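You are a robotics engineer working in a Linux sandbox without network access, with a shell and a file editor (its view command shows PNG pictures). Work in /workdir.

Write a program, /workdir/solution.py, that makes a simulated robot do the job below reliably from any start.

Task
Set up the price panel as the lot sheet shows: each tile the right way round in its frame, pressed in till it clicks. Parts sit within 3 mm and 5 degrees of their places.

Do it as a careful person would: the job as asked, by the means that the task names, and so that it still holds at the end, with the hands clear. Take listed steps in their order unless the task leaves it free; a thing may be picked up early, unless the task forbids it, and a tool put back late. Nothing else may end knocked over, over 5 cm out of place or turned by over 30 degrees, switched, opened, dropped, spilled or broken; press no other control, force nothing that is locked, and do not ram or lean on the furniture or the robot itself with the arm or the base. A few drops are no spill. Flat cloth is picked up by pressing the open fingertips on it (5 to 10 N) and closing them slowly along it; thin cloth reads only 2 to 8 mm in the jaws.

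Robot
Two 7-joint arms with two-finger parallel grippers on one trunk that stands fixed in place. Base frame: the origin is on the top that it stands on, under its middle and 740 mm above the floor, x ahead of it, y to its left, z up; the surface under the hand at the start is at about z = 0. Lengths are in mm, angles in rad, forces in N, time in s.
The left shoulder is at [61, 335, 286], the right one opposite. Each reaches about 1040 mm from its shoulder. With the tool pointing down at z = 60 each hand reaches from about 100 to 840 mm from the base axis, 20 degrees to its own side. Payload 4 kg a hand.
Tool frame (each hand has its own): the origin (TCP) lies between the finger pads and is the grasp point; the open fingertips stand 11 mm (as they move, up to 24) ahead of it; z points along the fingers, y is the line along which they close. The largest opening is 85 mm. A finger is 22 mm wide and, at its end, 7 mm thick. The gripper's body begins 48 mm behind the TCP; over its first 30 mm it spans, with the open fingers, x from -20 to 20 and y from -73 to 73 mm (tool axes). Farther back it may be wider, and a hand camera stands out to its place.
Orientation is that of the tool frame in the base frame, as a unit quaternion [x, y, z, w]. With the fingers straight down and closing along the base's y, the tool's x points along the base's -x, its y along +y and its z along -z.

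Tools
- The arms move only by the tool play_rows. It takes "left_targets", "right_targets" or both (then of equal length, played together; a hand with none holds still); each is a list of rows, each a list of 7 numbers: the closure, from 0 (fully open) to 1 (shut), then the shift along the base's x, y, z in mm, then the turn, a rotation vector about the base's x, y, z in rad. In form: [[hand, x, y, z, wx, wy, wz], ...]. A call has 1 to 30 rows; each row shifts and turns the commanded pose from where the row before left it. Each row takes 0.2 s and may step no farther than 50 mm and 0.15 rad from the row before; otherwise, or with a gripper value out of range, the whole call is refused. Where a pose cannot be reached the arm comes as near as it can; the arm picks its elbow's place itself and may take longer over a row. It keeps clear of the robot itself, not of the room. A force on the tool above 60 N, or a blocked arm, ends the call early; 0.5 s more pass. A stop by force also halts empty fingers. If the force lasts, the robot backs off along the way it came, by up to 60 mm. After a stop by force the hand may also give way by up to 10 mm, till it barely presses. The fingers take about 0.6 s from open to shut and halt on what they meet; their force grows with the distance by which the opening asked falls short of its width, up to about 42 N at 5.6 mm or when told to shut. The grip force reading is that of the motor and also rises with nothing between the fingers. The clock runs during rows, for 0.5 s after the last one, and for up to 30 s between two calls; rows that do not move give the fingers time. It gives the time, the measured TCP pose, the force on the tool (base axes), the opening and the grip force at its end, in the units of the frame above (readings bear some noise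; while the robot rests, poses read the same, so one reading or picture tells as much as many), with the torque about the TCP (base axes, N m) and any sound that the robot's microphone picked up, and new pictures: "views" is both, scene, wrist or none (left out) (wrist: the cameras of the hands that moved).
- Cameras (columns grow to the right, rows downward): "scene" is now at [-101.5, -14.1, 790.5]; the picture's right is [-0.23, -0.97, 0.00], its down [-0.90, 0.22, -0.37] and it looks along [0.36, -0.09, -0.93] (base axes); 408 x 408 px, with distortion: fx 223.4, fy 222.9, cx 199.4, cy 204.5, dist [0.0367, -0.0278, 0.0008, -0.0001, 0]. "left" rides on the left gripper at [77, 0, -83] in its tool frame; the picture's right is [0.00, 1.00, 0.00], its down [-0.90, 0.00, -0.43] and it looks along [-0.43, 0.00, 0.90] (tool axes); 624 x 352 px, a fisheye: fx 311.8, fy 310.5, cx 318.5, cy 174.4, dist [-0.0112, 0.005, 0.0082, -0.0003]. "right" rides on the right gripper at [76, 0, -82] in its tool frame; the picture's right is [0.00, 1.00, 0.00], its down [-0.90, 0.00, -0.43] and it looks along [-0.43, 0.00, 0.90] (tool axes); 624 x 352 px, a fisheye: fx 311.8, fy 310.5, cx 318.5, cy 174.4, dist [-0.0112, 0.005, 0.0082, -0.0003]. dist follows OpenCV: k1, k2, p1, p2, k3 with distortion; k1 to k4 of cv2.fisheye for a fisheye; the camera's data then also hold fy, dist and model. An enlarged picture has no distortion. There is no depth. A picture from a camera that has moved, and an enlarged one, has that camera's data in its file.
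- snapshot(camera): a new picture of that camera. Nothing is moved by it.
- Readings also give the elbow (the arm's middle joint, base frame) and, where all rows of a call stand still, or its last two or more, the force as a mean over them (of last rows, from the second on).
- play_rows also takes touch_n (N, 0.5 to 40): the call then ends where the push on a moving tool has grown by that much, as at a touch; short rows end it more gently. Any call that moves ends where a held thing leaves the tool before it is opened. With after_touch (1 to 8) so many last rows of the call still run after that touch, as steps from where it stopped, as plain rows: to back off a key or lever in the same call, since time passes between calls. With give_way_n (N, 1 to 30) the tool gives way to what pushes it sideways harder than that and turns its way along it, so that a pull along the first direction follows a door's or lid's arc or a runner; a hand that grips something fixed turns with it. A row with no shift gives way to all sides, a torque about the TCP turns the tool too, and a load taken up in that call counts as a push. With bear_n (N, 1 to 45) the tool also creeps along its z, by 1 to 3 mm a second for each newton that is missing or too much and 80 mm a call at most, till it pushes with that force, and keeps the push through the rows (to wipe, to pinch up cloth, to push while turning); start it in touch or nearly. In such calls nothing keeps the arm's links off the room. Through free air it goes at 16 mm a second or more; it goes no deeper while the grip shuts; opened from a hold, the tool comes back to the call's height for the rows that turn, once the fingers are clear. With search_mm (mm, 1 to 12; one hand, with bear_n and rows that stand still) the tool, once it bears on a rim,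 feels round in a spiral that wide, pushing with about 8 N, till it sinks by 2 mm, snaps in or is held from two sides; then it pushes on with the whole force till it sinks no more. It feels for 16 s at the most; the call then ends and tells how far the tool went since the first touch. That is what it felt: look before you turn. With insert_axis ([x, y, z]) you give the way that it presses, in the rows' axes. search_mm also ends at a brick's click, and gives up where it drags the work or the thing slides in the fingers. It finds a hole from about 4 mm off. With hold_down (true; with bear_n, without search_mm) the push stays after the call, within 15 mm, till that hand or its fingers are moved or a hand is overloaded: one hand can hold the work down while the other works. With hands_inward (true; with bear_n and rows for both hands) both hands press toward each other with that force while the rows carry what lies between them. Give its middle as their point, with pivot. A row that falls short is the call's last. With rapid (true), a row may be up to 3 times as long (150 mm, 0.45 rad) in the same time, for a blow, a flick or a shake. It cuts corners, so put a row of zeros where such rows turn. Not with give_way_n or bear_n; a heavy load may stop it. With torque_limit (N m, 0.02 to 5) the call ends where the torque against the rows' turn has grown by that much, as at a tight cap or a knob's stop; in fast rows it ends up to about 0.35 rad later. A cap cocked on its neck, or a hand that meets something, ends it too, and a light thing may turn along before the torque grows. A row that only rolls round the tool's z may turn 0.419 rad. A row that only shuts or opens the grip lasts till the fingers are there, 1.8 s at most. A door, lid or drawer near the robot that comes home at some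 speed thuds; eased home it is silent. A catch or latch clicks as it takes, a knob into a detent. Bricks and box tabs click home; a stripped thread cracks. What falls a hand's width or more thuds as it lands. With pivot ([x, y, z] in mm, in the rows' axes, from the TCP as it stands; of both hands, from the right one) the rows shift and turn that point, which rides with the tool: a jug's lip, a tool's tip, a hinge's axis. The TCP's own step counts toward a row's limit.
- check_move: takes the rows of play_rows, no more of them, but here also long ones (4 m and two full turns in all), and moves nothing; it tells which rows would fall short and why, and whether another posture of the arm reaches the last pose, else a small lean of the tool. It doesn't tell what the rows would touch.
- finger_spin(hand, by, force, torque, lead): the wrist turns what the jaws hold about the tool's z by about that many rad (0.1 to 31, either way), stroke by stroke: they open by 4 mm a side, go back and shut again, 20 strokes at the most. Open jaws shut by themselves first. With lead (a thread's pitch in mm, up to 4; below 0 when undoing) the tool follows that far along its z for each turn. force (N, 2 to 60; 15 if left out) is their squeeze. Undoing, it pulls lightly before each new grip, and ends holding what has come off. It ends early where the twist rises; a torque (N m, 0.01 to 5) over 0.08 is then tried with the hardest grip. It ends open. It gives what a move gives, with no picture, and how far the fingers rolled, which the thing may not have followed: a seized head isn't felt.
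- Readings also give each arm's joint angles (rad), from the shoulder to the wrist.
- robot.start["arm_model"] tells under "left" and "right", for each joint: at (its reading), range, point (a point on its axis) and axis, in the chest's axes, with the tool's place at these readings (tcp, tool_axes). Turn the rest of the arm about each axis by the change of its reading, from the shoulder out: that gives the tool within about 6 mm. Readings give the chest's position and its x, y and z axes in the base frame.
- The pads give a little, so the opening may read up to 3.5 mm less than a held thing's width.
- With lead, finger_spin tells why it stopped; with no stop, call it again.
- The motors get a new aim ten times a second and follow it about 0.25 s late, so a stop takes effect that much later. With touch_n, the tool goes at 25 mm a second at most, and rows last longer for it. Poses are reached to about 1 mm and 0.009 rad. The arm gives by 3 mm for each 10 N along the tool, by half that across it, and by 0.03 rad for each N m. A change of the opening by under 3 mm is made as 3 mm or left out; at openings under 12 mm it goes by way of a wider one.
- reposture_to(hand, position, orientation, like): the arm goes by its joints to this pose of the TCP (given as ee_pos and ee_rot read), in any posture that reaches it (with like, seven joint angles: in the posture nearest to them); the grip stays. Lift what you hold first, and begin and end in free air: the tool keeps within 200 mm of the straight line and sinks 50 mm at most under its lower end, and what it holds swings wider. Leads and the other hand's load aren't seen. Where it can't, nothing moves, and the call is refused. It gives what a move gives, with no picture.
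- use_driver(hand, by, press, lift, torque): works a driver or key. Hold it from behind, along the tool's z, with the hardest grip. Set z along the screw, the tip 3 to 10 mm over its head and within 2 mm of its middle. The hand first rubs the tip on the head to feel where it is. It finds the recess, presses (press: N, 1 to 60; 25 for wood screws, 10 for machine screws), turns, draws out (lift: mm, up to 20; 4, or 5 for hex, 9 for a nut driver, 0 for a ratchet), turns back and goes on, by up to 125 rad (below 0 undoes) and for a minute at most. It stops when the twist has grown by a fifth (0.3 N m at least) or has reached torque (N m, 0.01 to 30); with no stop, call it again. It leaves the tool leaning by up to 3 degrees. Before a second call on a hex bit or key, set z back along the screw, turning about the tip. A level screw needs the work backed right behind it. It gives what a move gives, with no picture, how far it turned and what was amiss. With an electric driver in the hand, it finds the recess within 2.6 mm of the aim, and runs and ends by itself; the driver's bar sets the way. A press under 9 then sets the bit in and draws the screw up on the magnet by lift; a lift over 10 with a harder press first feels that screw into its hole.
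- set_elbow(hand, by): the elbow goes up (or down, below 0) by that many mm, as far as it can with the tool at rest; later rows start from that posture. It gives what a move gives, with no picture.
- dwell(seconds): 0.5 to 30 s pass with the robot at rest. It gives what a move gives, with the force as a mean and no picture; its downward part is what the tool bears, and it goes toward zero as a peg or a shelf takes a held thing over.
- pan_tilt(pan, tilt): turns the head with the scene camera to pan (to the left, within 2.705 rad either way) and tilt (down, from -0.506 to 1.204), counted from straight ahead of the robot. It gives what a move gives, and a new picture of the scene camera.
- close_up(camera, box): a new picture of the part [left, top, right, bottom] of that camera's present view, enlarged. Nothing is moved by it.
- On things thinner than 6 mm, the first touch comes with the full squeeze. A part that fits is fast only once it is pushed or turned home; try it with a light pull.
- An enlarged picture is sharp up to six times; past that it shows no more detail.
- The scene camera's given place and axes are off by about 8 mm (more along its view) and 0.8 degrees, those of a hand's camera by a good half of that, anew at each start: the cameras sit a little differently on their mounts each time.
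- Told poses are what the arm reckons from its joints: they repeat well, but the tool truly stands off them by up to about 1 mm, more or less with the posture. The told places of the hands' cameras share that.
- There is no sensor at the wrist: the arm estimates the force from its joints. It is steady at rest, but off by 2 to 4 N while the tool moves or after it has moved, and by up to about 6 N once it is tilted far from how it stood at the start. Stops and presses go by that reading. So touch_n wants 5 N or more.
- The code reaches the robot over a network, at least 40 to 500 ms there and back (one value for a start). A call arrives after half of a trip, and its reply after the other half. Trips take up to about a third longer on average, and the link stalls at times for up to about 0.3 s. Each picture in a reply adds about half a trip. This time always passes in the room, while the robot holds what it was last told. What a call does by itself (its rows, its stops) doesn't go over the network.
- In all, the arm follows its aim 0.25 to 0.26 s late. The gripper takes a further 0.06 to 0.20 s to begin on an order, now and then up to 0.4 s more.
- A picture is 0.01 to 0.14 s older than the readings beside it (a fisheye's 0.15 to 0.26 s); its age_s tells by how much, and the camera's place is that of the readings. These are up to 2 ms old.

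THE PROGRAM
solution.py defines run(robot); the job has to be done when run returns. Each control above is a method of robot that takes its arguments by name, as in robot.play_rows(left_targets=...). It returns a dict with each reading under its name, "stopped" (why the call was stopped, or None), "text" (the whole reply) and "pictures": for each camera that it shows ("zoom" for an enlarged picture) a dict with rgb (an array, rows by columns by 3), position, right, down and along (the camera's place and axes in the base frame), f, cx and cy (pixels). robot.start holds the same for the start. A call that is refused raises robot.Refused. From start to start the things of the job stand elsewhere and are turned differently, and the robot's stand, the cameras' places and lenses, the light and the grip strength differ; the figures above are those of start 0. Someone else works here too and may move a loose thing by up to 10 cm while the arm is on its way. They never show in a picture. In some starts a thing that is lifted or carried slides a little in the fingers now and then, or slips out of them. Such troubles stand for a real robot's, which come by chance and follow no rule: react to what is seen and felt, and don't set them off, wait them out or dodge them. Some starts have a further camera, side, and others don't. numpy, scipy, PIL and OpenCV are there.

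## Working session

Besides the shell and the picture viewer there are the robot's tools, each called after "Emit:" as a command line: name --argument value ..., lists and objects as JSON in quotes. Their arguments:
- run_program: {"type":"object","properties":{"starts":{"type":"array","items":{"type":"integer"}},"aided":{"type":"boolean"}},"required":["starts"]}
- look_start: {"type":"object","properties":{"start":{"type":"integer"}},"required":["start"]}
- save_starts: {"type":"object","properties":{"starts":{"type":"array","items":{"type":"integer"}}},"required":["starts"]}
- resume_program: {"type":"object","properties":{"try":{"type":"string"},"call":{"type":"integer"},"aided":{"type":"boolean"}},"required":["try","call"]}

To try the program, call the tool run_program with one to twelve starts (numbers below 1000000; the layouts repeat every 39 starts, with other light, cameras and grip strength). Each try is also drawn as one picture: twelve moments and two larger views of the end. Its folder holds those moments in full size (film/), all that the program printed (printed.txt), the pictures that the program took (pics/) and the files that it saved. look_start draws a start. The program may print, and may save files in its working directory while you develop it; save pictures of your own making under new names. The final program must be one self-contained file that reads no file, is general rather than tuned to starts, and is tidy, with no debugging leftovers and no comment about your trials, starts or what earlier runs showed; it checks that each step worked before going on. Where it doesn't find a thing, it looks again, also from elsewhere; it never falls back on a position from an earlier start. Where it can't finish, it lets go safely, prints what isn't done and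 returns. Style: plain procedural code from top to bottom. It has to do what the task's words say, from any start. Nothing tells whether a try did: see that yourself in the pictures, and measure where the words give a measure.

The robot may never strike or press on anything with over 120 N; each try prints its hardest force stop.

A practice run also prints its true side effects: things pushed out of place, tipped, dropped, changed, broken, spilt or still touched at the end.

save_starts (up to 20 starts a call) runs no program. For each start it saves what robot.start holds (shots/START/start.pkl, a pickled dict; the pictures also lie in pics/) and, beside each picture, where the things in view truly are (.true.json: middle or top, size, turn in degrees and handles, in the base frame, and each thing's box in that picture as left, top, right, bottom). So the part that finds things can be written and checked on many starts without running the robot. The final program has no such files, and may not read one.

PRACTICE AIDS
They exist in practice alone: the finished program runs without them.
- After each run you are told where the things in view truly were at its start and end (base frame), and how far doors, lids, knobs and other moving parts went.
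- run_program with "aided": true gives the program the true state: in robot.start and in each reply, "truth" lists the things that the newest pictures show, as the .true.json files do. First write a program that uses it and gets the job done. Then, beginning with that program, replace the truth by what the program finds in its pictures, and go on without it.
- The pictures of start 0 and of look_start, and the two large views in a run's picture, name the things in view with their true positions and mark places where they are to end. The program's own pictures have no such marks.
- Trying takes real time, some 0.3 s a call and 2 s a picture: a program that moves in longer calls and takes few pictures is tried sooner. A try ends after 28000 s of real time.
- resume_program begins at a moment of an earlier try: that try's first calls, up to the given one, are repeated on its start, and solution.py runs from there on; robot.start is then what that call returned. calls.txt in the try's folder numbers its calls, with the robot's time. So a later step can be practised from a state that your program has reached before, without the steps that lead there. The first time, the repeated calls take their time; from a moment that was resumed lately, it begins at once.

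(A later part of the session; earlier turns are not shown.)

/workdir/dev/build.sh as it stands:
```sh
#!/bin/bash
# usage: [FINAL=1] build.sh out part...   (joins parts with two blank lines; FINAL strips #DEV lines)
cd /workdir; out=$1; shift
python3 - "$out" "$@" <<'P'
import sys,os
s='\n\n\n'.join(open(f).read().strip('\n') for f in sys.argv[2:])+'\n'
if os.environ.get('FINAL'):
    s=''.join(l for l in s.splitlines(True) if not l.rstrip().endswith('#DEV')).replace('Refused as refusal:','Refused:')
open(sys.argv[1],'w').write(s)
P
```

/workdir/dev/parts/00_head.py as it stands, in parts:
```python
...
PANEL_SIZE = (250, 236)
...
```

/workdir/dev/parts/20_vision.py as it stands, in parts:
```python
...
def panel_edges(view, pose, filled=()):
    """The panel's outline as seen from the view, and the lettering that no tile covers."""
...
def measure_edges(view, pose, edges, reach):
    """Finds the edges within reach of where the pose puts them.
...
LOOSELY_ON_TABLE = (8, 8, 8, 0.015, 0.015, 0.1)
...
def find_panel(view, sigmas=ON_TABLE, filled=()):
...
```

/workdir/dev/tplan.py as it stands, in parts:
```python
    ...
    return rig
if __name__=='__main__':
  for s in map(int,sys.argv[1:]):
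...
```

Emit:
run_program --starts '[0,10]' --aided true

```text
start 0: the program crashed; ended at 126 s after 44 calls; force stops 0; side effects: none; picture: runs/008_start0/film.png
truly, at the start (base frame, mm): price panel middle [297.0, -178.0, 6.0], turned -87.0 degrees; hake tile middle [245.0, 72.0, 6.0], turned -84.0 degrees; grade tile middle [477.0, -464.0, 6.0], turned -127.0 degrees; northern zone tile middle [298.0, 349.0, 6.0], turned -154.0 degrees; wild caught tile middle [413.0, 23.0, 6.0], turned 1.0 degrees; line caught tile middle [430.0, 120.0, 6.0], turned -142.0 degrees; fresh tile middle [321.0, 113.0, 6.0], turned -80.0 degrees; number one tile middle [287.0, -438.0, 6.0], turned -112.0 degrees; number two tile middle [134.0, -575.0, 6.0], turned 58.0 degrees; number nine tile middle [223.0, -361.0, 6.0], turned 33.0 degrees; number five tile middle [42.0, -220.0, 6.0], turned -21.0 degrees; unit tile middle [386.0, -385.0, 6.0], turned -77.0 degrees; lot sheet middle [621.0, -25.0, 133.0], turned -92.0 degrees; sea bass tile middle [175.0, 90.0, 6.0], turned -90.0 degrees; number three tile middle [265.0, -520.0, 6.0], turned -91.0 degrees; number seven tile middle [180.0, -440.0, 6.0], turned -88.0 degrees
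truly, at the end (base frame, mm): price panel middle [297.0, -178.0, 6.0], turned -87.0 degrees; hake tile middle [312.0, -1.0, 17.0], turned -83.0 degrees; grade tile middle [477.0, -464.0, 6.0], turned -127.0 degrees; northern zone tile middle [298.0, 349.0, 6.0], turned -154.0 degrees; wild caught tile middle [413.0, 23.0, 6.0], turned 1.0 degrees; line caught tile middle [430.0, 120.0, 6.0], turned -142.0 degrees; fresh tile middle [321.0, 113.0, 6.0], turned -80.0 degrees; number one tile middle [287.0, -438.0, 6.0], turned -112.0 degrees; number two tile middle [134.0, -575.0, 6.0], turned 58.0 degrees; number nine tile middle [223.0, -361.0, 6.0], turned 33.0 degrees; number five tile middle [42.0, -220.0, 6.0], turned -21.0 degrees; unit tile middle [386.0, -385.0, 6.0], turned -77.0 degrees; sea bass tile middle [175.0, 90.0, 6.0], turned -90.0 degrees; lot sheet middle [621.0, -25.0, 133.0], turned -92.0 degrees; central zone tile middle [175.0, 260.0, 6.0], turned -93.0 degrees; number seven tile middle [180.0, -440.0, 6.0], turned -88.0 degrees
, FRESCO, 1, 2, 9, 5, EUR/kg
  missing ['FAO 27']
    off posture right [ 0.47  0.02  0.16  2.18  0.91  0.99 -1.69] [ 0.64  0.02  0.33  2.19  0.91  0.99 -1.69]
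  look right at [ 134. -592.   11.] cost 0.6 t=101.3
[v11]  missing ['FAO 27']
  look right at [170. 272.  11.] cost 0.5 t=111.6
[v12]  missing []
panel ERR [-0.7, 0.3, 0.0] 0.7 tilt 0 sheet ERR [-0.9, -0.0, 0.0] 0.6 tilt 0
   9 [ 218. -357.] 0.98 True ERR [-4.7, 4.3, -0.0] 1.8 tilt 0
   1 [ 284. -433.] 0.99 True ERR [-2.9, 5.0, -0.0] 1.6 tilt 0
   7 [ 177. -437.] 0.99 True ERR [-3.1, 2.6, -0.0] 0.9 tilt 0
   3 [ 264. -516.] 0.99 True ERR [-1.2, 3.9, -0.0] -0.6 tilt 0
   2 [ 133. -574.] 0.99 True ERR [-1.3, 0.9, -0.0] 0.6 tilt 0
   EXTRA [ 482. -461.] 0.98 True ERR [5.3, 2.9, 0.0] 1.4 tilt 0
   FRESCO [321. 115.] 0.94 True ERR [-0.3, 2.4, 0.0] -0.0 tilt 0
   ANZUELO [424. 124.] 0.97 True ERR [-5.6, 3.5, -0.0] 1.2 tilt 0
   SALVAJE [409.  25.] 0.98 True ERR [-3.8, 2.5, -0.0] 1.1 tilt 0
   LUBINA [179.  88.] 0.97 True ERR [3.7, -1.5, 0.0] 1.1 tilt 0
   MERLUZA [244.  74.] 0.99 True ERR [-0.6, 1.9, 0.0] -0.4 tilt 0
   EUR/kg [ 390. -384.] 0.98 True ERR [4.4, 1.4, 0.0] 0.6 tilt 0
   5 [  42. -225.] 0.99 True ERR [-0.3, -5.0, 0.0] 1.7 tilt 0
   FAO 34 [175. 259.] 0.98 True ERR [0.3, -0.6, -0.0] 1.6 tilt 0
   FAO 27 [298. 351.] 0.99 True ERR [-0.2, 1.5, 0.0] 1.1 tilt 0
MERLUZA t=111.6 at [244.  74.  11.] ('right', 34, 0, np.float64(0.4), False)
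[v13]  seen 0.98 off [ 0.2 -2.5  0. ] [-0. -0.  1.] room 18.2 ERR [-0.4, -0.6, 0.0] 0.6 tilt 0
  grip True gap 34.5 at [0.6 0.4 0.8]
     125.7 stopped (right hand): the held thing left the tool; the commanded pose is now the measured one []
    off posture right [ 0.54  0.53 -0.    2.14  0.01  0.47  1.08] [ 0.81  0.6  -0.05  1.99  0.05  0.56  0.77]
Traceback (most recent call last):
  File "solution.py", line 1534, in run
    undone = set_up_panel(rig)
  File "solution.py", line 1526, in set_up_panel
    seat_tile(rig, wanted[slot], slot)
    ~~~~~~~~~^^^^^^^^^^^^^^^^^^^^^^^^^
  File "solution.py", line 1467, in seat_tile
    lay_down(rig, hand, name, span, [origin] * (origin[2, 3] < TILE_THICKNESS + 2)
                                    ~~~~~~~~~^~~~~~~~~~~~~~~~~~~~~~~~~~~~~~~~~~~~~
TypeError: can't multiply sequence by non-int of type 'numpy.bool'

start 10: the program crashed; ended at 307 s after 178 calls; force stops 0; side effects: price cents is still touched; picture: runs/008_start10/film.png
truly, at the start (base frame, mm): price panel middle [400.0, 68.0, 6.0], turned -89.0 degrees; hake tile middle [723.0, 50.0, 6.0], turned 177.0 degrees; grade tile middle [179.0, -244.0, 6.0], turned 116.0 degrees; northern zone tile middle [982.0, 9.0, 6.0], turned -71.0 degrees; wild caught tile middle [632.0, -104.0, 6.0], turned -138.0 degrees; line caught tile middle [833.0, -146.0, 6.0], turned 47.0 degrees; fresh tile middle [605.0, -10.0, 6.0], turned 168.0 degrees; number one tile middle [173.0, -6.0, 6.0], turned 72.0 degrees; number two tile middle [183.0, 217.0, 6.0], turned 93.0 degrees; number nine tile middle [243.0, 25.0, 6.0], turned -177.0 degrees; number five tile middle [227.0, 152.0, 6.0], turned -174.0 degrees; unit tile middle [287.0, -114.0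, 6.0], turned -23.0 degrees; lot sheet middle [518.0, -294.0, 133.0], turned 178.0 degrees; sea bass tile middle [690.0, 125.0, 6.0], turned -180.0 degrees; number seven tile middle [160.0, 120.0, 6.0], turned -178.0 degrees
truly, at the end (base frame, mm): price panel middle [401.0, 67.0, 6.0], turned -88.0 degrees; hake tile middle [723.0, 50.0, 6.0], turned 177.0 degrees; grade tile middle [179.0, -244.0, 6.0], turned 116.0 degrees; wild caught tile middle [424.0, 9.0, 14.0], turned -88.0 degrees; line caught tile middle [833.0, -146.0, 6.0], turned 47.0 degrees; fresh tile middle [382.0, 8.0, 14.0], turned -88.0 degrees; number one tile middle [173.0, -6.0, 6.0], turned 72.0 degrees; number two tile middle [183.0, 217.0, 6.0], turned 93.0 degrees; number nine tile middle [325.0, 71.0, 14.0], turned -88.0 degrees; number five tile middle [326.0, 33.0, 39.0], turned -89.0 degrees; unit tile middle [328.0, -19.0, 14.0], turned -88.0 degrees; number seven tile middle [160.0, 120.0, 6.0], turned -178.0 degrees; number three tile middle [80.0, 35.0, 6.0], turned 179.0 degrees; lot sheet middle [518.0, -294.0, 133.0], turned 178.0 degrees; sea bass tile middle [690.0, 125.0, 6.0], turned -180.0 degrees
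e now lies on the row's line, as far along as the tool got []
  set in: touched True proud 1.5
     262.9 stopped in row 10 (right hand): the force on the tool changed by as much as was asked; the commanded pose now lies on the row's line, as far along as the tool got []
  top 20.4     265.2 None ['heard: snap']
  bear 30: top 19.0 F [-5.5, -7.0, 29.6]
5 t=266.3 at [225. 149.  11.] ('right', 46, 0, np.float64(0.8), False)
[v32]  seen 0.99 off [2.2 2.5 0. ] [-0.   0.   1.2] room 15.0 ERR [-0.2, -1.0, 0.0] 1.9 tilt 0
  grip True gap 46.4 at [-0.3  0.4  1. ]
[v33][v34]  held 482/1 [-0.13  0.96  2.67] [ 0.01  0.01 -0.  ] ERR [1.5, -0.1, 2.9] 1.5 tilt 0
  panel [array([ 0.566, -0.249,  0.77 ]), array([0.003, 0.002, 0.001])] ERR [1.8, -0.1, 0.8] 0.9 tilt 0
     291.9 stopped in row 6 (right hand): the force on the tool changed by as much as was asked; the commanded pose now lies on the row's line, as far along as the tool got []
  set in: touched True proud 3.0
[v35][v36]  held 481/1 [ 0.17  0.06 -0.04] [0. 0. 0.] ERR [1.1, -0.2, 3.1] 1.1 tilt 1
  panel [array([-0.057,  0.02 ,  0.83 ]), array([0.002, 0.002, 0.   ])] ERR [1.8, -0.1, 0.8] 0.9 tilt 0
     299.1 stopped in row 6 (right hand): the force on the tool changed by as much as was asked; the commanded pose now lies on the row's line, as far along as the tool got []
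  set in: touched True proud 2.9
[v37][v38]  held 483/1 [-0.38  0.3   0.37] [-0.  0.  0.] ERR [1.0, 0.9, 3.4] 0.9 tilt 1
  panel [array([ 0.968, -0.155,  1.128]), array([0.005, 0.003, 0.   ])] ERR [1.8, -0.2, 1.1] -0.1 tilt 0
     305.7 stopped in row 4 (right hand): the force on the tool changed by as much as was asked; the commanded pose now lies on the row's line, as far along as the tool got []
  set in: touched True proud 3.0
Traceback (most recent call last):
  File "solution.py", line 1534, in run
    undone = set_up_panel(rig)
  File "solution.py", line 1526, in set_up_panel
    seat_tile(rig, wanted[slot], slot)
    ~~~~~~~~~^^^^^^^^^^^^^^^^^^^^^^^^^
  File "solution.py", line 1467, in seat_tile
    lay_down(rig, hand, name, span, [origin] * (origin[2, 3] < TILE_THICKNESS + 2)
                                    ~~~~~~~~~^~~~~~~~~~~~~~~~~~~~~~~~~~~~~~~~~~~~~
TypeError: can't multiply sequence by non-int of type 'numpy.bool'
```

```bash
cd /workdir; wc -l solution.py; ls runs/008_start0 runs/008_start10; cut -c1-230 runs/008_start0/printed.txt | head -40; echo; cut -c1-200 runs/008_start10/printed.txt | grep -v "force on the tool changed"
```

```text
1704 solution.py
runs/008_start0:
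calls.txt
film
film.png
pics
printed.txt
solution.py
views

runs/008_start10:
calls.txt
film
film.png
pics
printed.txt
solution.py
views
[v1]    path right 2
  look left at [ 302. -178.    8.] cost 1.3 t=12.3
[v2]  look left at [ 299. -176.    8.] cost 0.5 t=18.3
[v3]  look left at [ 297. -176.    8.] cost 0.6 t=25.9
[v4]  mount left [ 1.397e+00  2.960e-01 -2.516e+00  4.000e-03 -7.000e-03  1.000e-03
 -8.170e-01  1.171e+00 -1.000e-03  5.000e-02] [np.float64(0.35), np.float64(0.36), np.float64(0.36)]
    off posture left [ 0.    0.    0.    0.4   0.    1.5  -1.52] [ 0.14 -0.01  0.14  0.41  0.    1.5  -1.52]
    path right 2
  look right at [ 298. -177.    8.] cost 1.4 t=39.5
[v5]    off posture right [ 1.23  0.07  0.14  2.15  0.38  1.04 -2.03] [ 1.09  0.07 -0.01  2.15  0.38  1.05 -2.04]
  look right at [ 296. -177.    8.] cost 1.1 t=53.7
[v6]  look right at [ 296. -178.    8.] cost 0.8 t=57.1
[v7]  mount right [ 1.367e+00  2.176e+00 -1.383e+01  2.000e-03 -4.000e-03 -4.000e-03
  1.520e-01 -7.000e-03  2.000e-03  2.530e-01] [np.float64(0.48), np.float64(0.51), np.float64(0.5)]
  look right at [599.  41. 123.] cost 0.9 t=68.3
[v8]  look right at [599.  41. 123.] cost 0.6 t=75.6
[v9]  look right at [599.  41. 123.] cost 1.7 t=88.1
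[v10]   read MERLUZA 0.98 0.45   read EXTRA 0.96 0.96   read FAO 27 0.95 0.15   read SALVAJE 0.98 0.36   read ANZUELO 0.98 0.38   read FRESCO 0.98 0.42   read 1 0.98 0.32   read 2 0.98 0.20   read 9 0.98 0.15   read 5 0.99 0.16   
The sheet shows: MERLUZA, EXTRA, FAO 27, SALVAJE, ANZUELO, FRESCO, 1, 2, 9, 5, EUR/kg
  missing ['FAO 27']
    off posture right [ 0.47  0.02  0.16  2.18  0.91  0.99 -1.69] [ 0.64  0.02  0.33  2.19  0.91  0.99 -1.69]
  look right at [ 134. -592.   11.] cost 0.6 t=101.3
[v11]  missing ['FAO 27']
  look right at [170. 272.  11.] cost 0.5 t=111.6
[v12]  missing []
panel ERR [-0.7, 0.3, 0.0] 0.7 tilt 0 sheet ERR [-0.9, -0.0, 0.0] 0.6 tilt 0
   9 [ 218. -357.] 0.98 True ERR [-4.7, 4.3, -0.0] 1.8 tilt 0
   1 [ 284. -433.] 0.99 True ERR [-2.9, 5.0, -0.0] 1.6 tilt 0
   7 [ 177. -437.] 0.99 True ERR [-3.1, 2.6, -0.0] 0.9 tilt 0
   3 [ 264. -516.] 0.99 True ERR [-1.2, 3.9, -0.0] -0.6 tilt 0
   2 [ 133. -574.] 0.99 True ERR [-1.3, 0.9, -0.0] 0.6 tilt 0
   EXTRA [ 482. -461.] 0.98 True ERR [5.3, 2.9, 0.0] 1.4 tilt 0
   FRESCO [321. 115.] 0.94 True ERR [-0.3, 2.4, 0.0] -0.0 tilt 0
   ANZUELO [424. 124.] 0.97 True ERR [-5.6, 3.5, -0.0] 1.2 tilt 0
   SALVAJE [409.  25.] 0.98 True ERR [-3.8, 2.5, -0.0] 1.1 tilt 0
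   LUBINA [179.  88.] 0.97 True ERR [3.7, -1.5, 0.0] 1.1 tilt 0
   MERLUZA [244.  74.] 0.99 True ERR [-0.6, 1.9, 0.0] -0.4 tilt 0
   EUR/kg [ 390. -384.] 0.98 True ERR [4.4, 1.4, 0.0] 0.6 tilt 0
   5 [  42. -225.] 0.99 True ERR [-0.3, -5.0, 0.0] 1.7 tilt 0
   FAO 34 [175. 259.] 0.98 True ERR [0.3, -0.6, -0.0] 1.6 tilt 0

[v1][v2]    off posture right [0.   0.   0.   0.4  0.   1.5  2.48] [-0.17  0.   -0.17  0.4   0.    1.5   2.48]
  look left at [400.  62.   8.] cost 1.4 t=11.7
[v3]  look left at [402.  63.   8.] cost 0.5 t=16.6
[v4]  look left at [403.  70.   8.] cost 0.8 t=25.4
[v5]  mount left [ 3.598e+00 -2.432e+00 -1.259e+00 -0.000e+00  2.000e-03 -2.000e-03
  4.276e+00  2.454e+00  3.000e-03  2.220e-01] [np.float64(0.44), np.float64(0.44), np.float64(0.42)]
    off posture left [ 0.    0.    0.    0.4   0.    1.5  -1.18] [ 0.26 -0.    0.25  0.39  0.01  1.51 -1.18]
  look right at [399.  67.   8.] cost 1.2 t=36.9
[v6]  look right at [397.  62.   8.] cost 0.5 t=42.8
[v7]  look right at [395.  71.   8.] cost 0.8 t=50.9
[v8]  mount right [ 3.250e+00  3.983e+00 -1.535e+00  1.000e-03  5.000e-03  5.000e-03
  4.756e+00 -3.640e+00 -5.000e-03  1.910e-01] [np.float64(0.41), np.float64(0.42), np.float64(0.39)]
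  look right at [ 581. -273.  123.] cost 0.2 t=54.7
[v9]   read MERLUZA 0.98 0.48   read EXTRA 0.96 0.96   read FAO 27 0.96 0.14   read SALVAJE 0.96 0.36   read ANZUELO 0.95 0.36   read FRESCO 0.95 0.40   read 1 0.99 0.32   read 2 0.98 0.18   read 9 0.
The sheet shows: MERLUZA, EXTRA, FAO 27, SALVAJE, ANZUELO, FRESCO, 1, 2, 9, 5, EUR/kg
  missing ['EXTRA', 'FAO 27', 'SALVAJE']
  look right at [850. 121.  11.] cost 1.0 t=64.0
[v10]  missing ['EXTRA', 'SALVAJE']
  look right at [166. 229.  11.] cost 0.3 t=69.7
[v11]  missing ['EXTRA', 'SALVAJE']
  look right at [994.  13.  11.] cost 1.8 t=76.5
[v12]  missing ['EXTRA', 'SALVAJE']
  look right at [  94. -275.   11.] cost 1.1 t=82.5
[v13]  missing ['SALVAJE']
    path right 2
  look right at [ 58. 409.  11.] cost 2.2 t=94.7
[v14]  missing ['SALVAJE']
    path right 2
  look right at [58. 49. 11.] cost 0.5 t=104.2
[v15]  missing ['SALVAJE']
  look right at [562. 265.  11.] cost 0.5 t=111.5
[v16]  missing ['SALVAJE']
  look right at [634. -95.  11.] cost 0.2 t=115.4
[v17]  missing []
panel ERR [0.2, -0.8, 0.0] 0.7 tilt 0 sheet ERR [1.7, 1.1, 0.0] 0.2 tilt 0
   FRESCO [605. -10.] 0.99 True ERR [-0.3, 0.1, -0.0] 0.4 tilt 0
   EUR/kg [ 287. -117.] 0.99 True ERR [-0.4, -3.2, 0.0] 0.5 tilt 0
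   2 [184. 214.] 0.99 True ERR [0.5, -3.4, 0.0] 0.5 tilt 0
   5 [228. 149.] 0.99 True ERR [0.9, -3.3, 0.0] 0.7 tilt 0
   7 [157. 116.] 0.98 True ERR [-2.6, -4.0, -0.0] 0.6 tilt 0
   3 [78. 30.] 0.96 True ERR [-2.3, -5.0, -0.0] 1.2 tilt 0
   9 [241.  22.] 0.98 True ERR [-1.8, -3.1, -0.0] 0.8 tilt 0
   1 [171. -10.] 0.98 True ERR [-1.8, -4.2, -0.0] 1.0 tilt 0
   FAO 34 [864. 126.] 0.98 True ERR [4.1, 1.3, -0.0] 0.9 tilt 0
   LUBINA [691. 123.] 0.99 True ERR [0.9, -1.8, -0.0] 0.6 tilt 0
   MERLUZA [723.  51.] 0.98 True ERR [0.1, 0.6, 0.0] 0.5 tilt 0
   ANZUELO [ 835. -145.] 0.98 True ERR [2.1, 1.5, 0.0] 0.7 tilt 0
   FAO 27 [983.  11.] 0.98 True ERR [0.7, 2.5, -0.0] 0.1 tilt 0
   EXTRA [ 179. -249.] 0.97 True ERR [-0.5, -4.6, 0.0] -0.4 tilt 0
   SALVAJE [ 633. -105.] 0.99 True ERR [0.7, -0.7, 0.0] 0.6 tilt 0
SALVAJE t=115.4 at [ 633. -105.   11.] ('right', 24, 0, np.float64(0.5), False)
[v18]  seen 0.98 off [-0.2 -0.7  0. ] [-0.  0. -0.] room 52.4 ERR [0.5, -1.3, 0.0] 0.6 tilt 0
  grip True gap 0.0 at [-0.3 -0.9 -0.2]
  look right at [ 633. -105.   11.] cost 0.1 t=132.9
[v19]  found [ 725.3 -135.6   11. ] [-0. -0.  1.] ERR [1.3, 0.4, 0.0] 1.0 tilt 0
SALVAJE t=134.4 at [ 725. -136.   11.] ('right', 24, 0, np.float64(0.6), False)
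[v20]  seen 0.98 off [-1.2 -1.5  0. ] [-0.   0.  -0.3] room 49.7 ERR [0.1, -1.1, 0.0] 0.8 tilt 0
  grip True gap 24.0 at [-0.  -0.7 -0.2]
[v21][v22]  held 500/1 [-0.11  2.25  1.74] [-0.    0.    0.02] ERR [1.6, -0.4, 2.0] 0.5 tilt 0
  panel [array([2.424, 1.522, 0.909]), array([ 0.002,  0.001, -0.002])] ERR [0.3, -0.9, 0.9] 0.6 tilt 0
  set in: touched True proud 2.3
  top 20.3     166.5 None ['heard: snap']
  bear 30: top 19.1 F [-7.7, -7.8, 29.2]
FRESCO t=167.6 at [603. -10.  11.] ('right', 24, 0, np.float64(0.6), False)
[v23]  seen 0.99 off [2.  0.2 0. ] [-0.  -0.   0.1] room 25.5 ERR [-0.1, -0.1, 0.0] 0.3 tilt 0
  grip True gap 24.0 at [ 0.2 -0.2 -0.5]
[v24][v25]  held 500/1 [0.01 1.91 1.63] [-0.    0.01  0.  ] ERR [1.6, 0.0, 1.8] 0.7 tilt 0
  panel [array([0.443, 0.338, 0.934]), array([0.002, 0.003, 0.   ])] ERR [0.7, -0.5, 0.9] 0.7 tilt 0
  set in: touched True proud 2.3
  top 20.5     202.1 None ['heard: snap']
  bear 30: top 19.0 F [-4.5, -7.8, 30.5]
9 t=203.2 at [241.  22.  11.] ('right', 30, 0, np.float64(0.7), False)
[v26]  seen 0.99 off [3.  2.7 0. ] [-0.   0.   0.8] room 11.6 ERR [1.2, -0.4, 0.0] 1.6 tilt 0
  grip True gap 30.0 at [-0.4  0.   0.4]
[v27][v28]  held 500/1 [-0.59  0.21  1.21] [ 0.   -0.01  0.  ] ERR [0.8, 0.9, 1.3] 0.8 tilt 0
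  panel [array([1.437, 1.632, 0.392]), array([-0.005,  0.001,  0.004])] ERR [2.1, 1.1, 0.4] 0.9 tilt 0
  set in: touched True proud 2.0
  top 20.4     234.1 None ['heard: snap']
  bear 30: top 18.9 F [-4.9, -9.4, 30.1]
EUR/kg t=235.2 at [ 287. -117.   11.] ('right', 46, 0, np.float64(1.2), False)
[v29]  seen 0.99 off [2.1 4.  0. ] [ 0.  -0.   0.2] room 16.6 ERR [1.7, 0.8, 0.0] 0.7 tilt 0
  grip True gap 46.0 at [ 0.2  0.1 -0.2]
[v30][v31]  held 497/1 [-1.01  1.65  1.41] [-0.01  0.    0.01] ERR [1.4, -1.0, 1.4] 0.5 tilt 0
  panel [array([-0.86 , -0.962,  1.341]), array([ 0.003,  0.005, -0.002])] ERR [1.3, 0.2, 1.3] 0.8 tilt 0
  set in: touched True proud 1.5
  top 20.4     265.2 None ['heard: snap']
  bear 30: top 19.0 F [-5.5, -7.0, 29.6]
5 t=266.3 at [225. 149.  11.] ('right', 46, 0, np.float64(0.8), False)
[v32]  seen 0.99 off [2.2 2.5 0. ] [-0.   0.   1.2] room 15.0 ERR [-0.2, -1.0, 0.0] 1.9 tilt 0
  grip True gap 46.4 at [-0.3  0.4  1. ]
[v33][v34]  held 482/1 [-0.13  0.96  2.67] [ 0.01  0.01 -0.  ] ERR [1.5, -0.1, 2.9] 1.5 tilt 0
  panel [array([ 0.566, -0.249,  0.77 ]), array([0.003, 0.002, 0.001])] ERR [1.8, -0.1, 0.8] 0.9 tilt 0
  set in: touched True proud 3.0
[v35][v36]  held 481/1 [ 0.17  0.06 -0.04] [0. 0. 0.] ERR [1.1, -0.2, 3.1] 1.1 tilt 1
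  panel [array([-0.057,  0.02 ,  0.83 ]), array([0.002, 0.002, 0.   ])] ERR [1.8, -0.1, 0.8] 0.9 tilt 0
  set in: touched True proud 2.9
[v37][v38]  held 483/1 [-0.38  0.3   0.37] [-0.  0.  0.] ERR [1.0, 0.9, 3.4] 0.9 tilt 1
  panel [array([ 0.968, -0.155,  1.128]), array([0.005, 0.003, 0.   ])] ERR [1.8, -0.2, 1.1] -0.1 tilt 0
  set in: touched True proud 3.0
Traceback (most recent call last):
  File "solution.py", line 1534, in run
    undone = set_up_panel(rig)
  File "solution.py", line 1526, in set_up_panel
    seat_tile(rig, wanted[slot], slot)
    ~~~~~~~~~^^^^^^^^^^^^^^^^^^^^^^^^^
  File "solution.py", line 1467, in seat_tile
    lay_down(rig, hand, name, span, [origin] * (origin[2, 3] < TILE_THICKNESS + 2)
                                    ~~~~~~~~~^~~~~~~~~~~~~~~~~~~~~~~~~~~~~~~~~~~~~
TypeError: can't multiply sequence by non-int of type 'numpy.bool'
```

View /workdir/runs/008_start10/film.png

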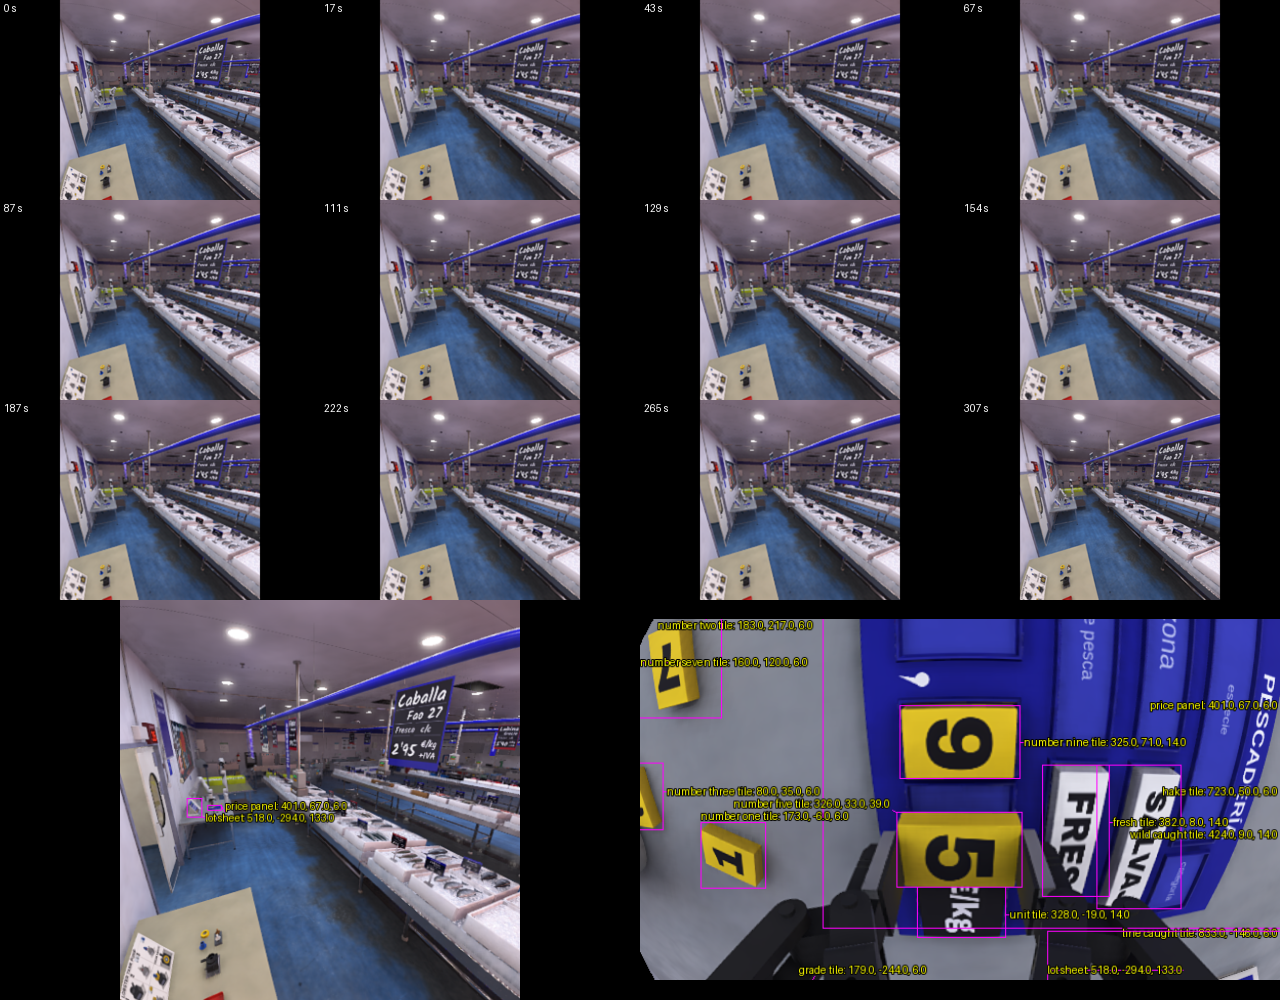

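```bash
cd /workdir; head -30 runs/008_start0/calls.txt | cut -c1-220; cat > dev/views.py <<'EOF'
import sys,pickle; sys.path.insert(0,'/workdir/dev')
from vis import *
np.set_printoptions(precision=3,suppress=True,linewidth=170)
def load(run,k):
    d=pickle.load(open(f'/workdir/runs/{run}/views/{k:03d}.pkl','rb'))
    d['rgb']=cv2.imdecode(d['rgb'],1).astype(np.float32); d['grey']=d['rgb'][...,:2].mean(2)
    return SimpleNamespace(**d)
def save(v,path,scale=2):
    cv2.imwrite(path,cv2.resize(v.rgb[...,::-1].clip(0,255).astype(np.uint8),None,fx=scale,fy=scale,interpolation=cv2.INTER_CUBIC))
def sheet(run,ks,path,cols=3):
    ims=[]
    for k in ks:
        v=load(run,k); im=v.rgb[...,::-1].astype(np.uint8)
        if im.shape[0]!=352:
            s=min(352/im.shape[0],624/im.shape[1]); r=cv2.resize(im,None,fx=s,fy=s,interpolation=cv2.INTER_AREA); im=np.zeros((352,624,3),np.uint8); im[:r.shape[0],:r.shape[1]]=r
        im=im.copy(); cv2.putText(im,f'{k} t={v.t}',(5,20),0,.6,(0,0,255),2); ims.append(im)
    while len(ims)%cols: ims.append(ims[0]*0)
    cv2.imwrite(path,np.vstack([np.hstack(ims[i:i+cols]) for i in range(0,len(ims),cols)]))
if __name__=='__main__':
    sheet(sys.argv[1],[int(a) for a in sys.argv[2:]],'/tmp/sheet.png',3 if len(sys.argv)>6 else 2)
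EOF
dev/build.sh dev/vis.py dev/parts/[0-9]*; python dev/views.py 008_start0 2 3 4 5 6 7 8 9 10 11 12 13
```

```text
1 1.2 s play_rows
2 2.8 s play_rows
3 3.1 s snapshot
4 6.3 s reposture_to
5 9.5 s reposture_to
6 12.3 s reposture_to
7 12.6 s snapshot
8 18.3 s reposture_to
9 18.5 s snapshot
10 25.9 s reposture_to
11 26.2 s snapshot
12 29.6 s reposture_to
13 32.4 s reposture_to
14 35.0 s reposture_to
15 37.7 s reposture_to
16 39.5 s reposture_to
17 39.8 s snapshot
18 53.7 s reposture_to
19 53.9 s snapshot
20 57.1 s reposture_to
21 57.4 s snapshot
22 63.1 s reposture_to
23 68.3 s reposture_to
24 68.5 s snapshot
25 75.6 s reposture_to
26 75.8 s snapshot
27 88.1 s reposture_to
28 88.3 s snapshot
29 88.8 s close_up
30 97.2 s reposture_to
```

View /tmp/sheet.png

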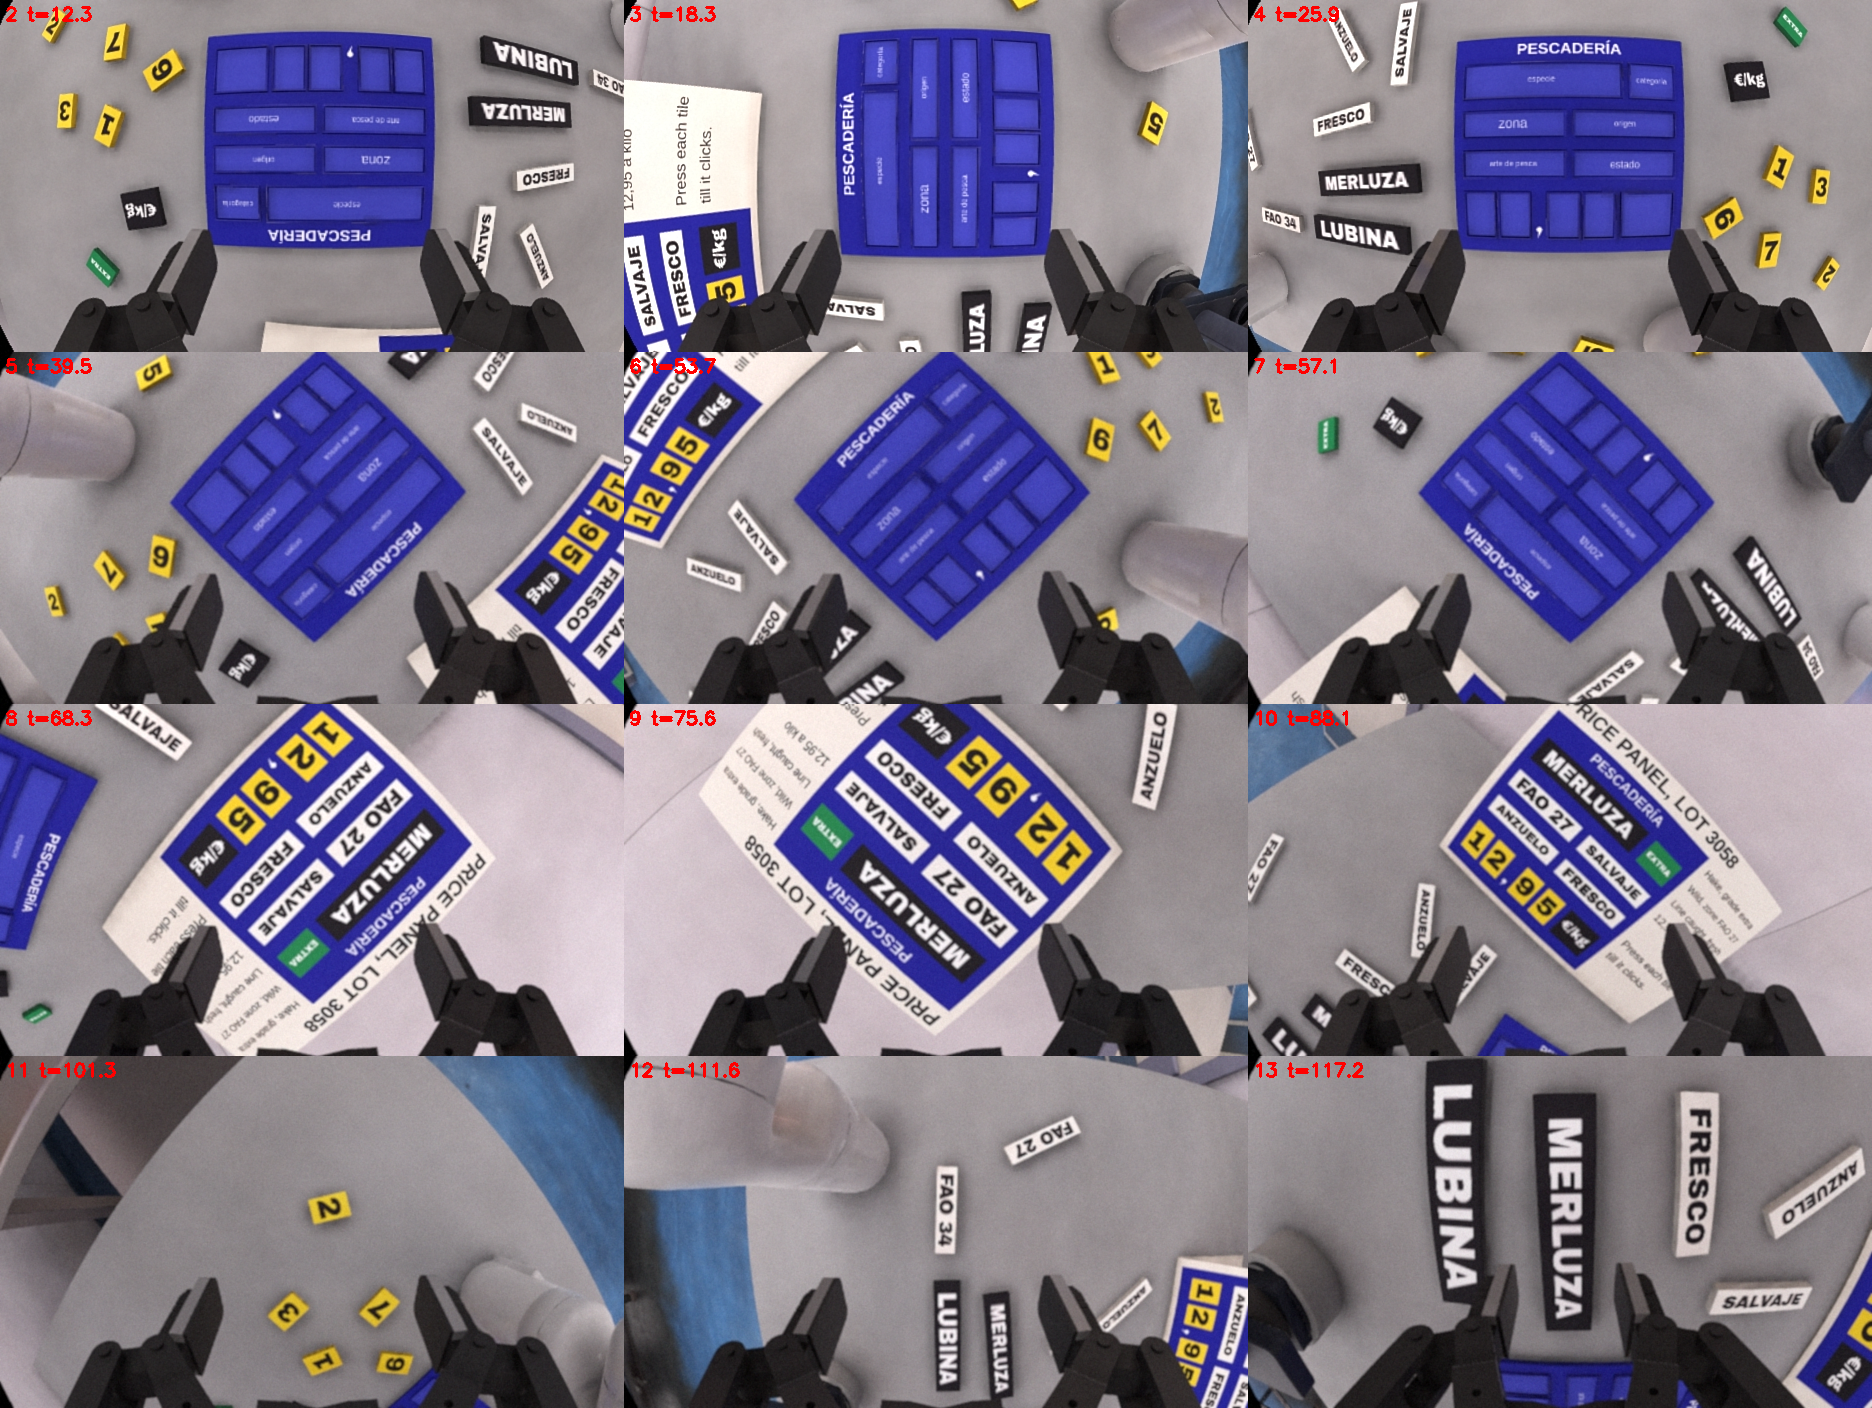

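```bash
cd /workdir; cat > /tmp/cal.py <<'EOF'
import sys; sys.path.insert(0,'dev')
from views import *
for run,ks in(('008_start0',(2,3,4)),('008_start0',(5,6,7)),('008_start10',(3,4,5)),('008_start10',(6,7,8))):
    S=[]
    for k in ks:
        v=load(run,k); p=find_panel(v,LOOSELY_ON_TABLE); d,pts=measure_edges(v,p,panel_edges(v,p),2.0); S.append((v,d,pts))
        e=d(v,p); b=np.abs(pts[:,:2]/PANEL_SIZE).max(1)>.499; h=(pts[:,1]>90)&~b; l=~b&~h
        sides=[b&(pts[:,0]>124.9),b&(pts[:,0]<-124.9),b&(pts[:,1]>117.9),b&(pts[:,1]<-117.9)]
        print(run,k,p[:3,3].round(1),'n',b.sum(),h.sum(),l.sum(),'med',[round(float(np.median(e[m])),2) for m in sides+[h,l]],'mad',[round(float(np.median(np.abs(e[m]-np.median(e[m])))),2) for m in sides+[h,l]])
EOF
python /tmp/cal.py
```

```text
008_start0 2 [ 299.  -176.4    5.4] n 457 530 597 med [-0.04, 0.06, -0.04, 0.11, 0.08, 0.14] mad [0.21, 0.2, 0.25, 0.1, 0.2, 0.3]
008_start0 3 [ 296.9 -176.     5.5] n 462 530 578 med [-0.05, -0.02, 0.02, 0.24, 0.01, 0.13] mad [0.17, 0.21, 0.2, 0.21, 0.21, 0.24]
008_start0 4 [ 296.7 -178.1    5.5] n 450 530 599 med [0.06, 0.07, -0.01, -0.04, -0.02, 0.09] mad [0.17, 0.22, 0.29, 0.13, 0.19, 0.33]
008_start0 5 [ 296.1 -177.5   -6.2] n 462 530 513 med [0.12, 0.13, 0.22, 0.3, 0.26, 0.36] mad [0.3, 0.27, 0.34, 0.29, 0.25, 0.32]
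008_start0 6 [ 296.3 -178.2   -5.9] n 460 530 504 med [0.15, 0.22, 0.26, 0.32, 0.27, 0.35] mad [0.27, 0.35, 0.28, 0.26, 0.27, 0.33]
008_start0 7 [ 296.3 -177.5   -6.1] n 463 530 524 med [0.34, 0.18, 0.2, 0.2, 0.28, 0.34] mad [0.31, 0.31, 0.3, 0.27, 0.23, 0.32]
008_start10 3 [401.9  63.3   7. ] n 464 529 510 med [0.2, 0.18, 0.48, 0.24, 0.23, 0.27] mad [0.27, 0.32, 0.25, 0.2, 0.24, 0.29]
008_start10 4 [403.1  69.7   7. ] n 459 530 536 med [0.29, 0.13, 0.16, 0.16, 0.22, 0.32] mad [0.22, 0.23, 0.27, 0.22, 0.23, 0.34]
008_start10 5 [396.6  71.6   7. ] n 466 530 499 med [0.06, 0.33, 0.18, 0.18, 0.27, 0.22] mad [0.28, 0.27, 0.25, 0.22, 0.2, 0.34]
008_start10 6 [396.9  62.4   5.8] n 447 530 545 med [0.12, 0.06, 0.08, 0.26, 0.21, 0.24] mad [0.23, 0.2, 0.17, 0.25, 0.23, 0.31]
008_start10 7 [395.   70.8   6.2] n 458 530 535 med [0.11, 0.17, 0.22, 0.27, 0.15, 0.29] mad [0.21, 0.24, 0.17, 0.26, 0.24, 0.26]
008_start10 8 [403.7  72.1   6.1] n 453 530 520 med [0.27, 0.32, 0.21, 0.14, 0.2, 0.27] mad [0.21, 0.3, 0.27, 0.2, 0.24, 0.26]
```

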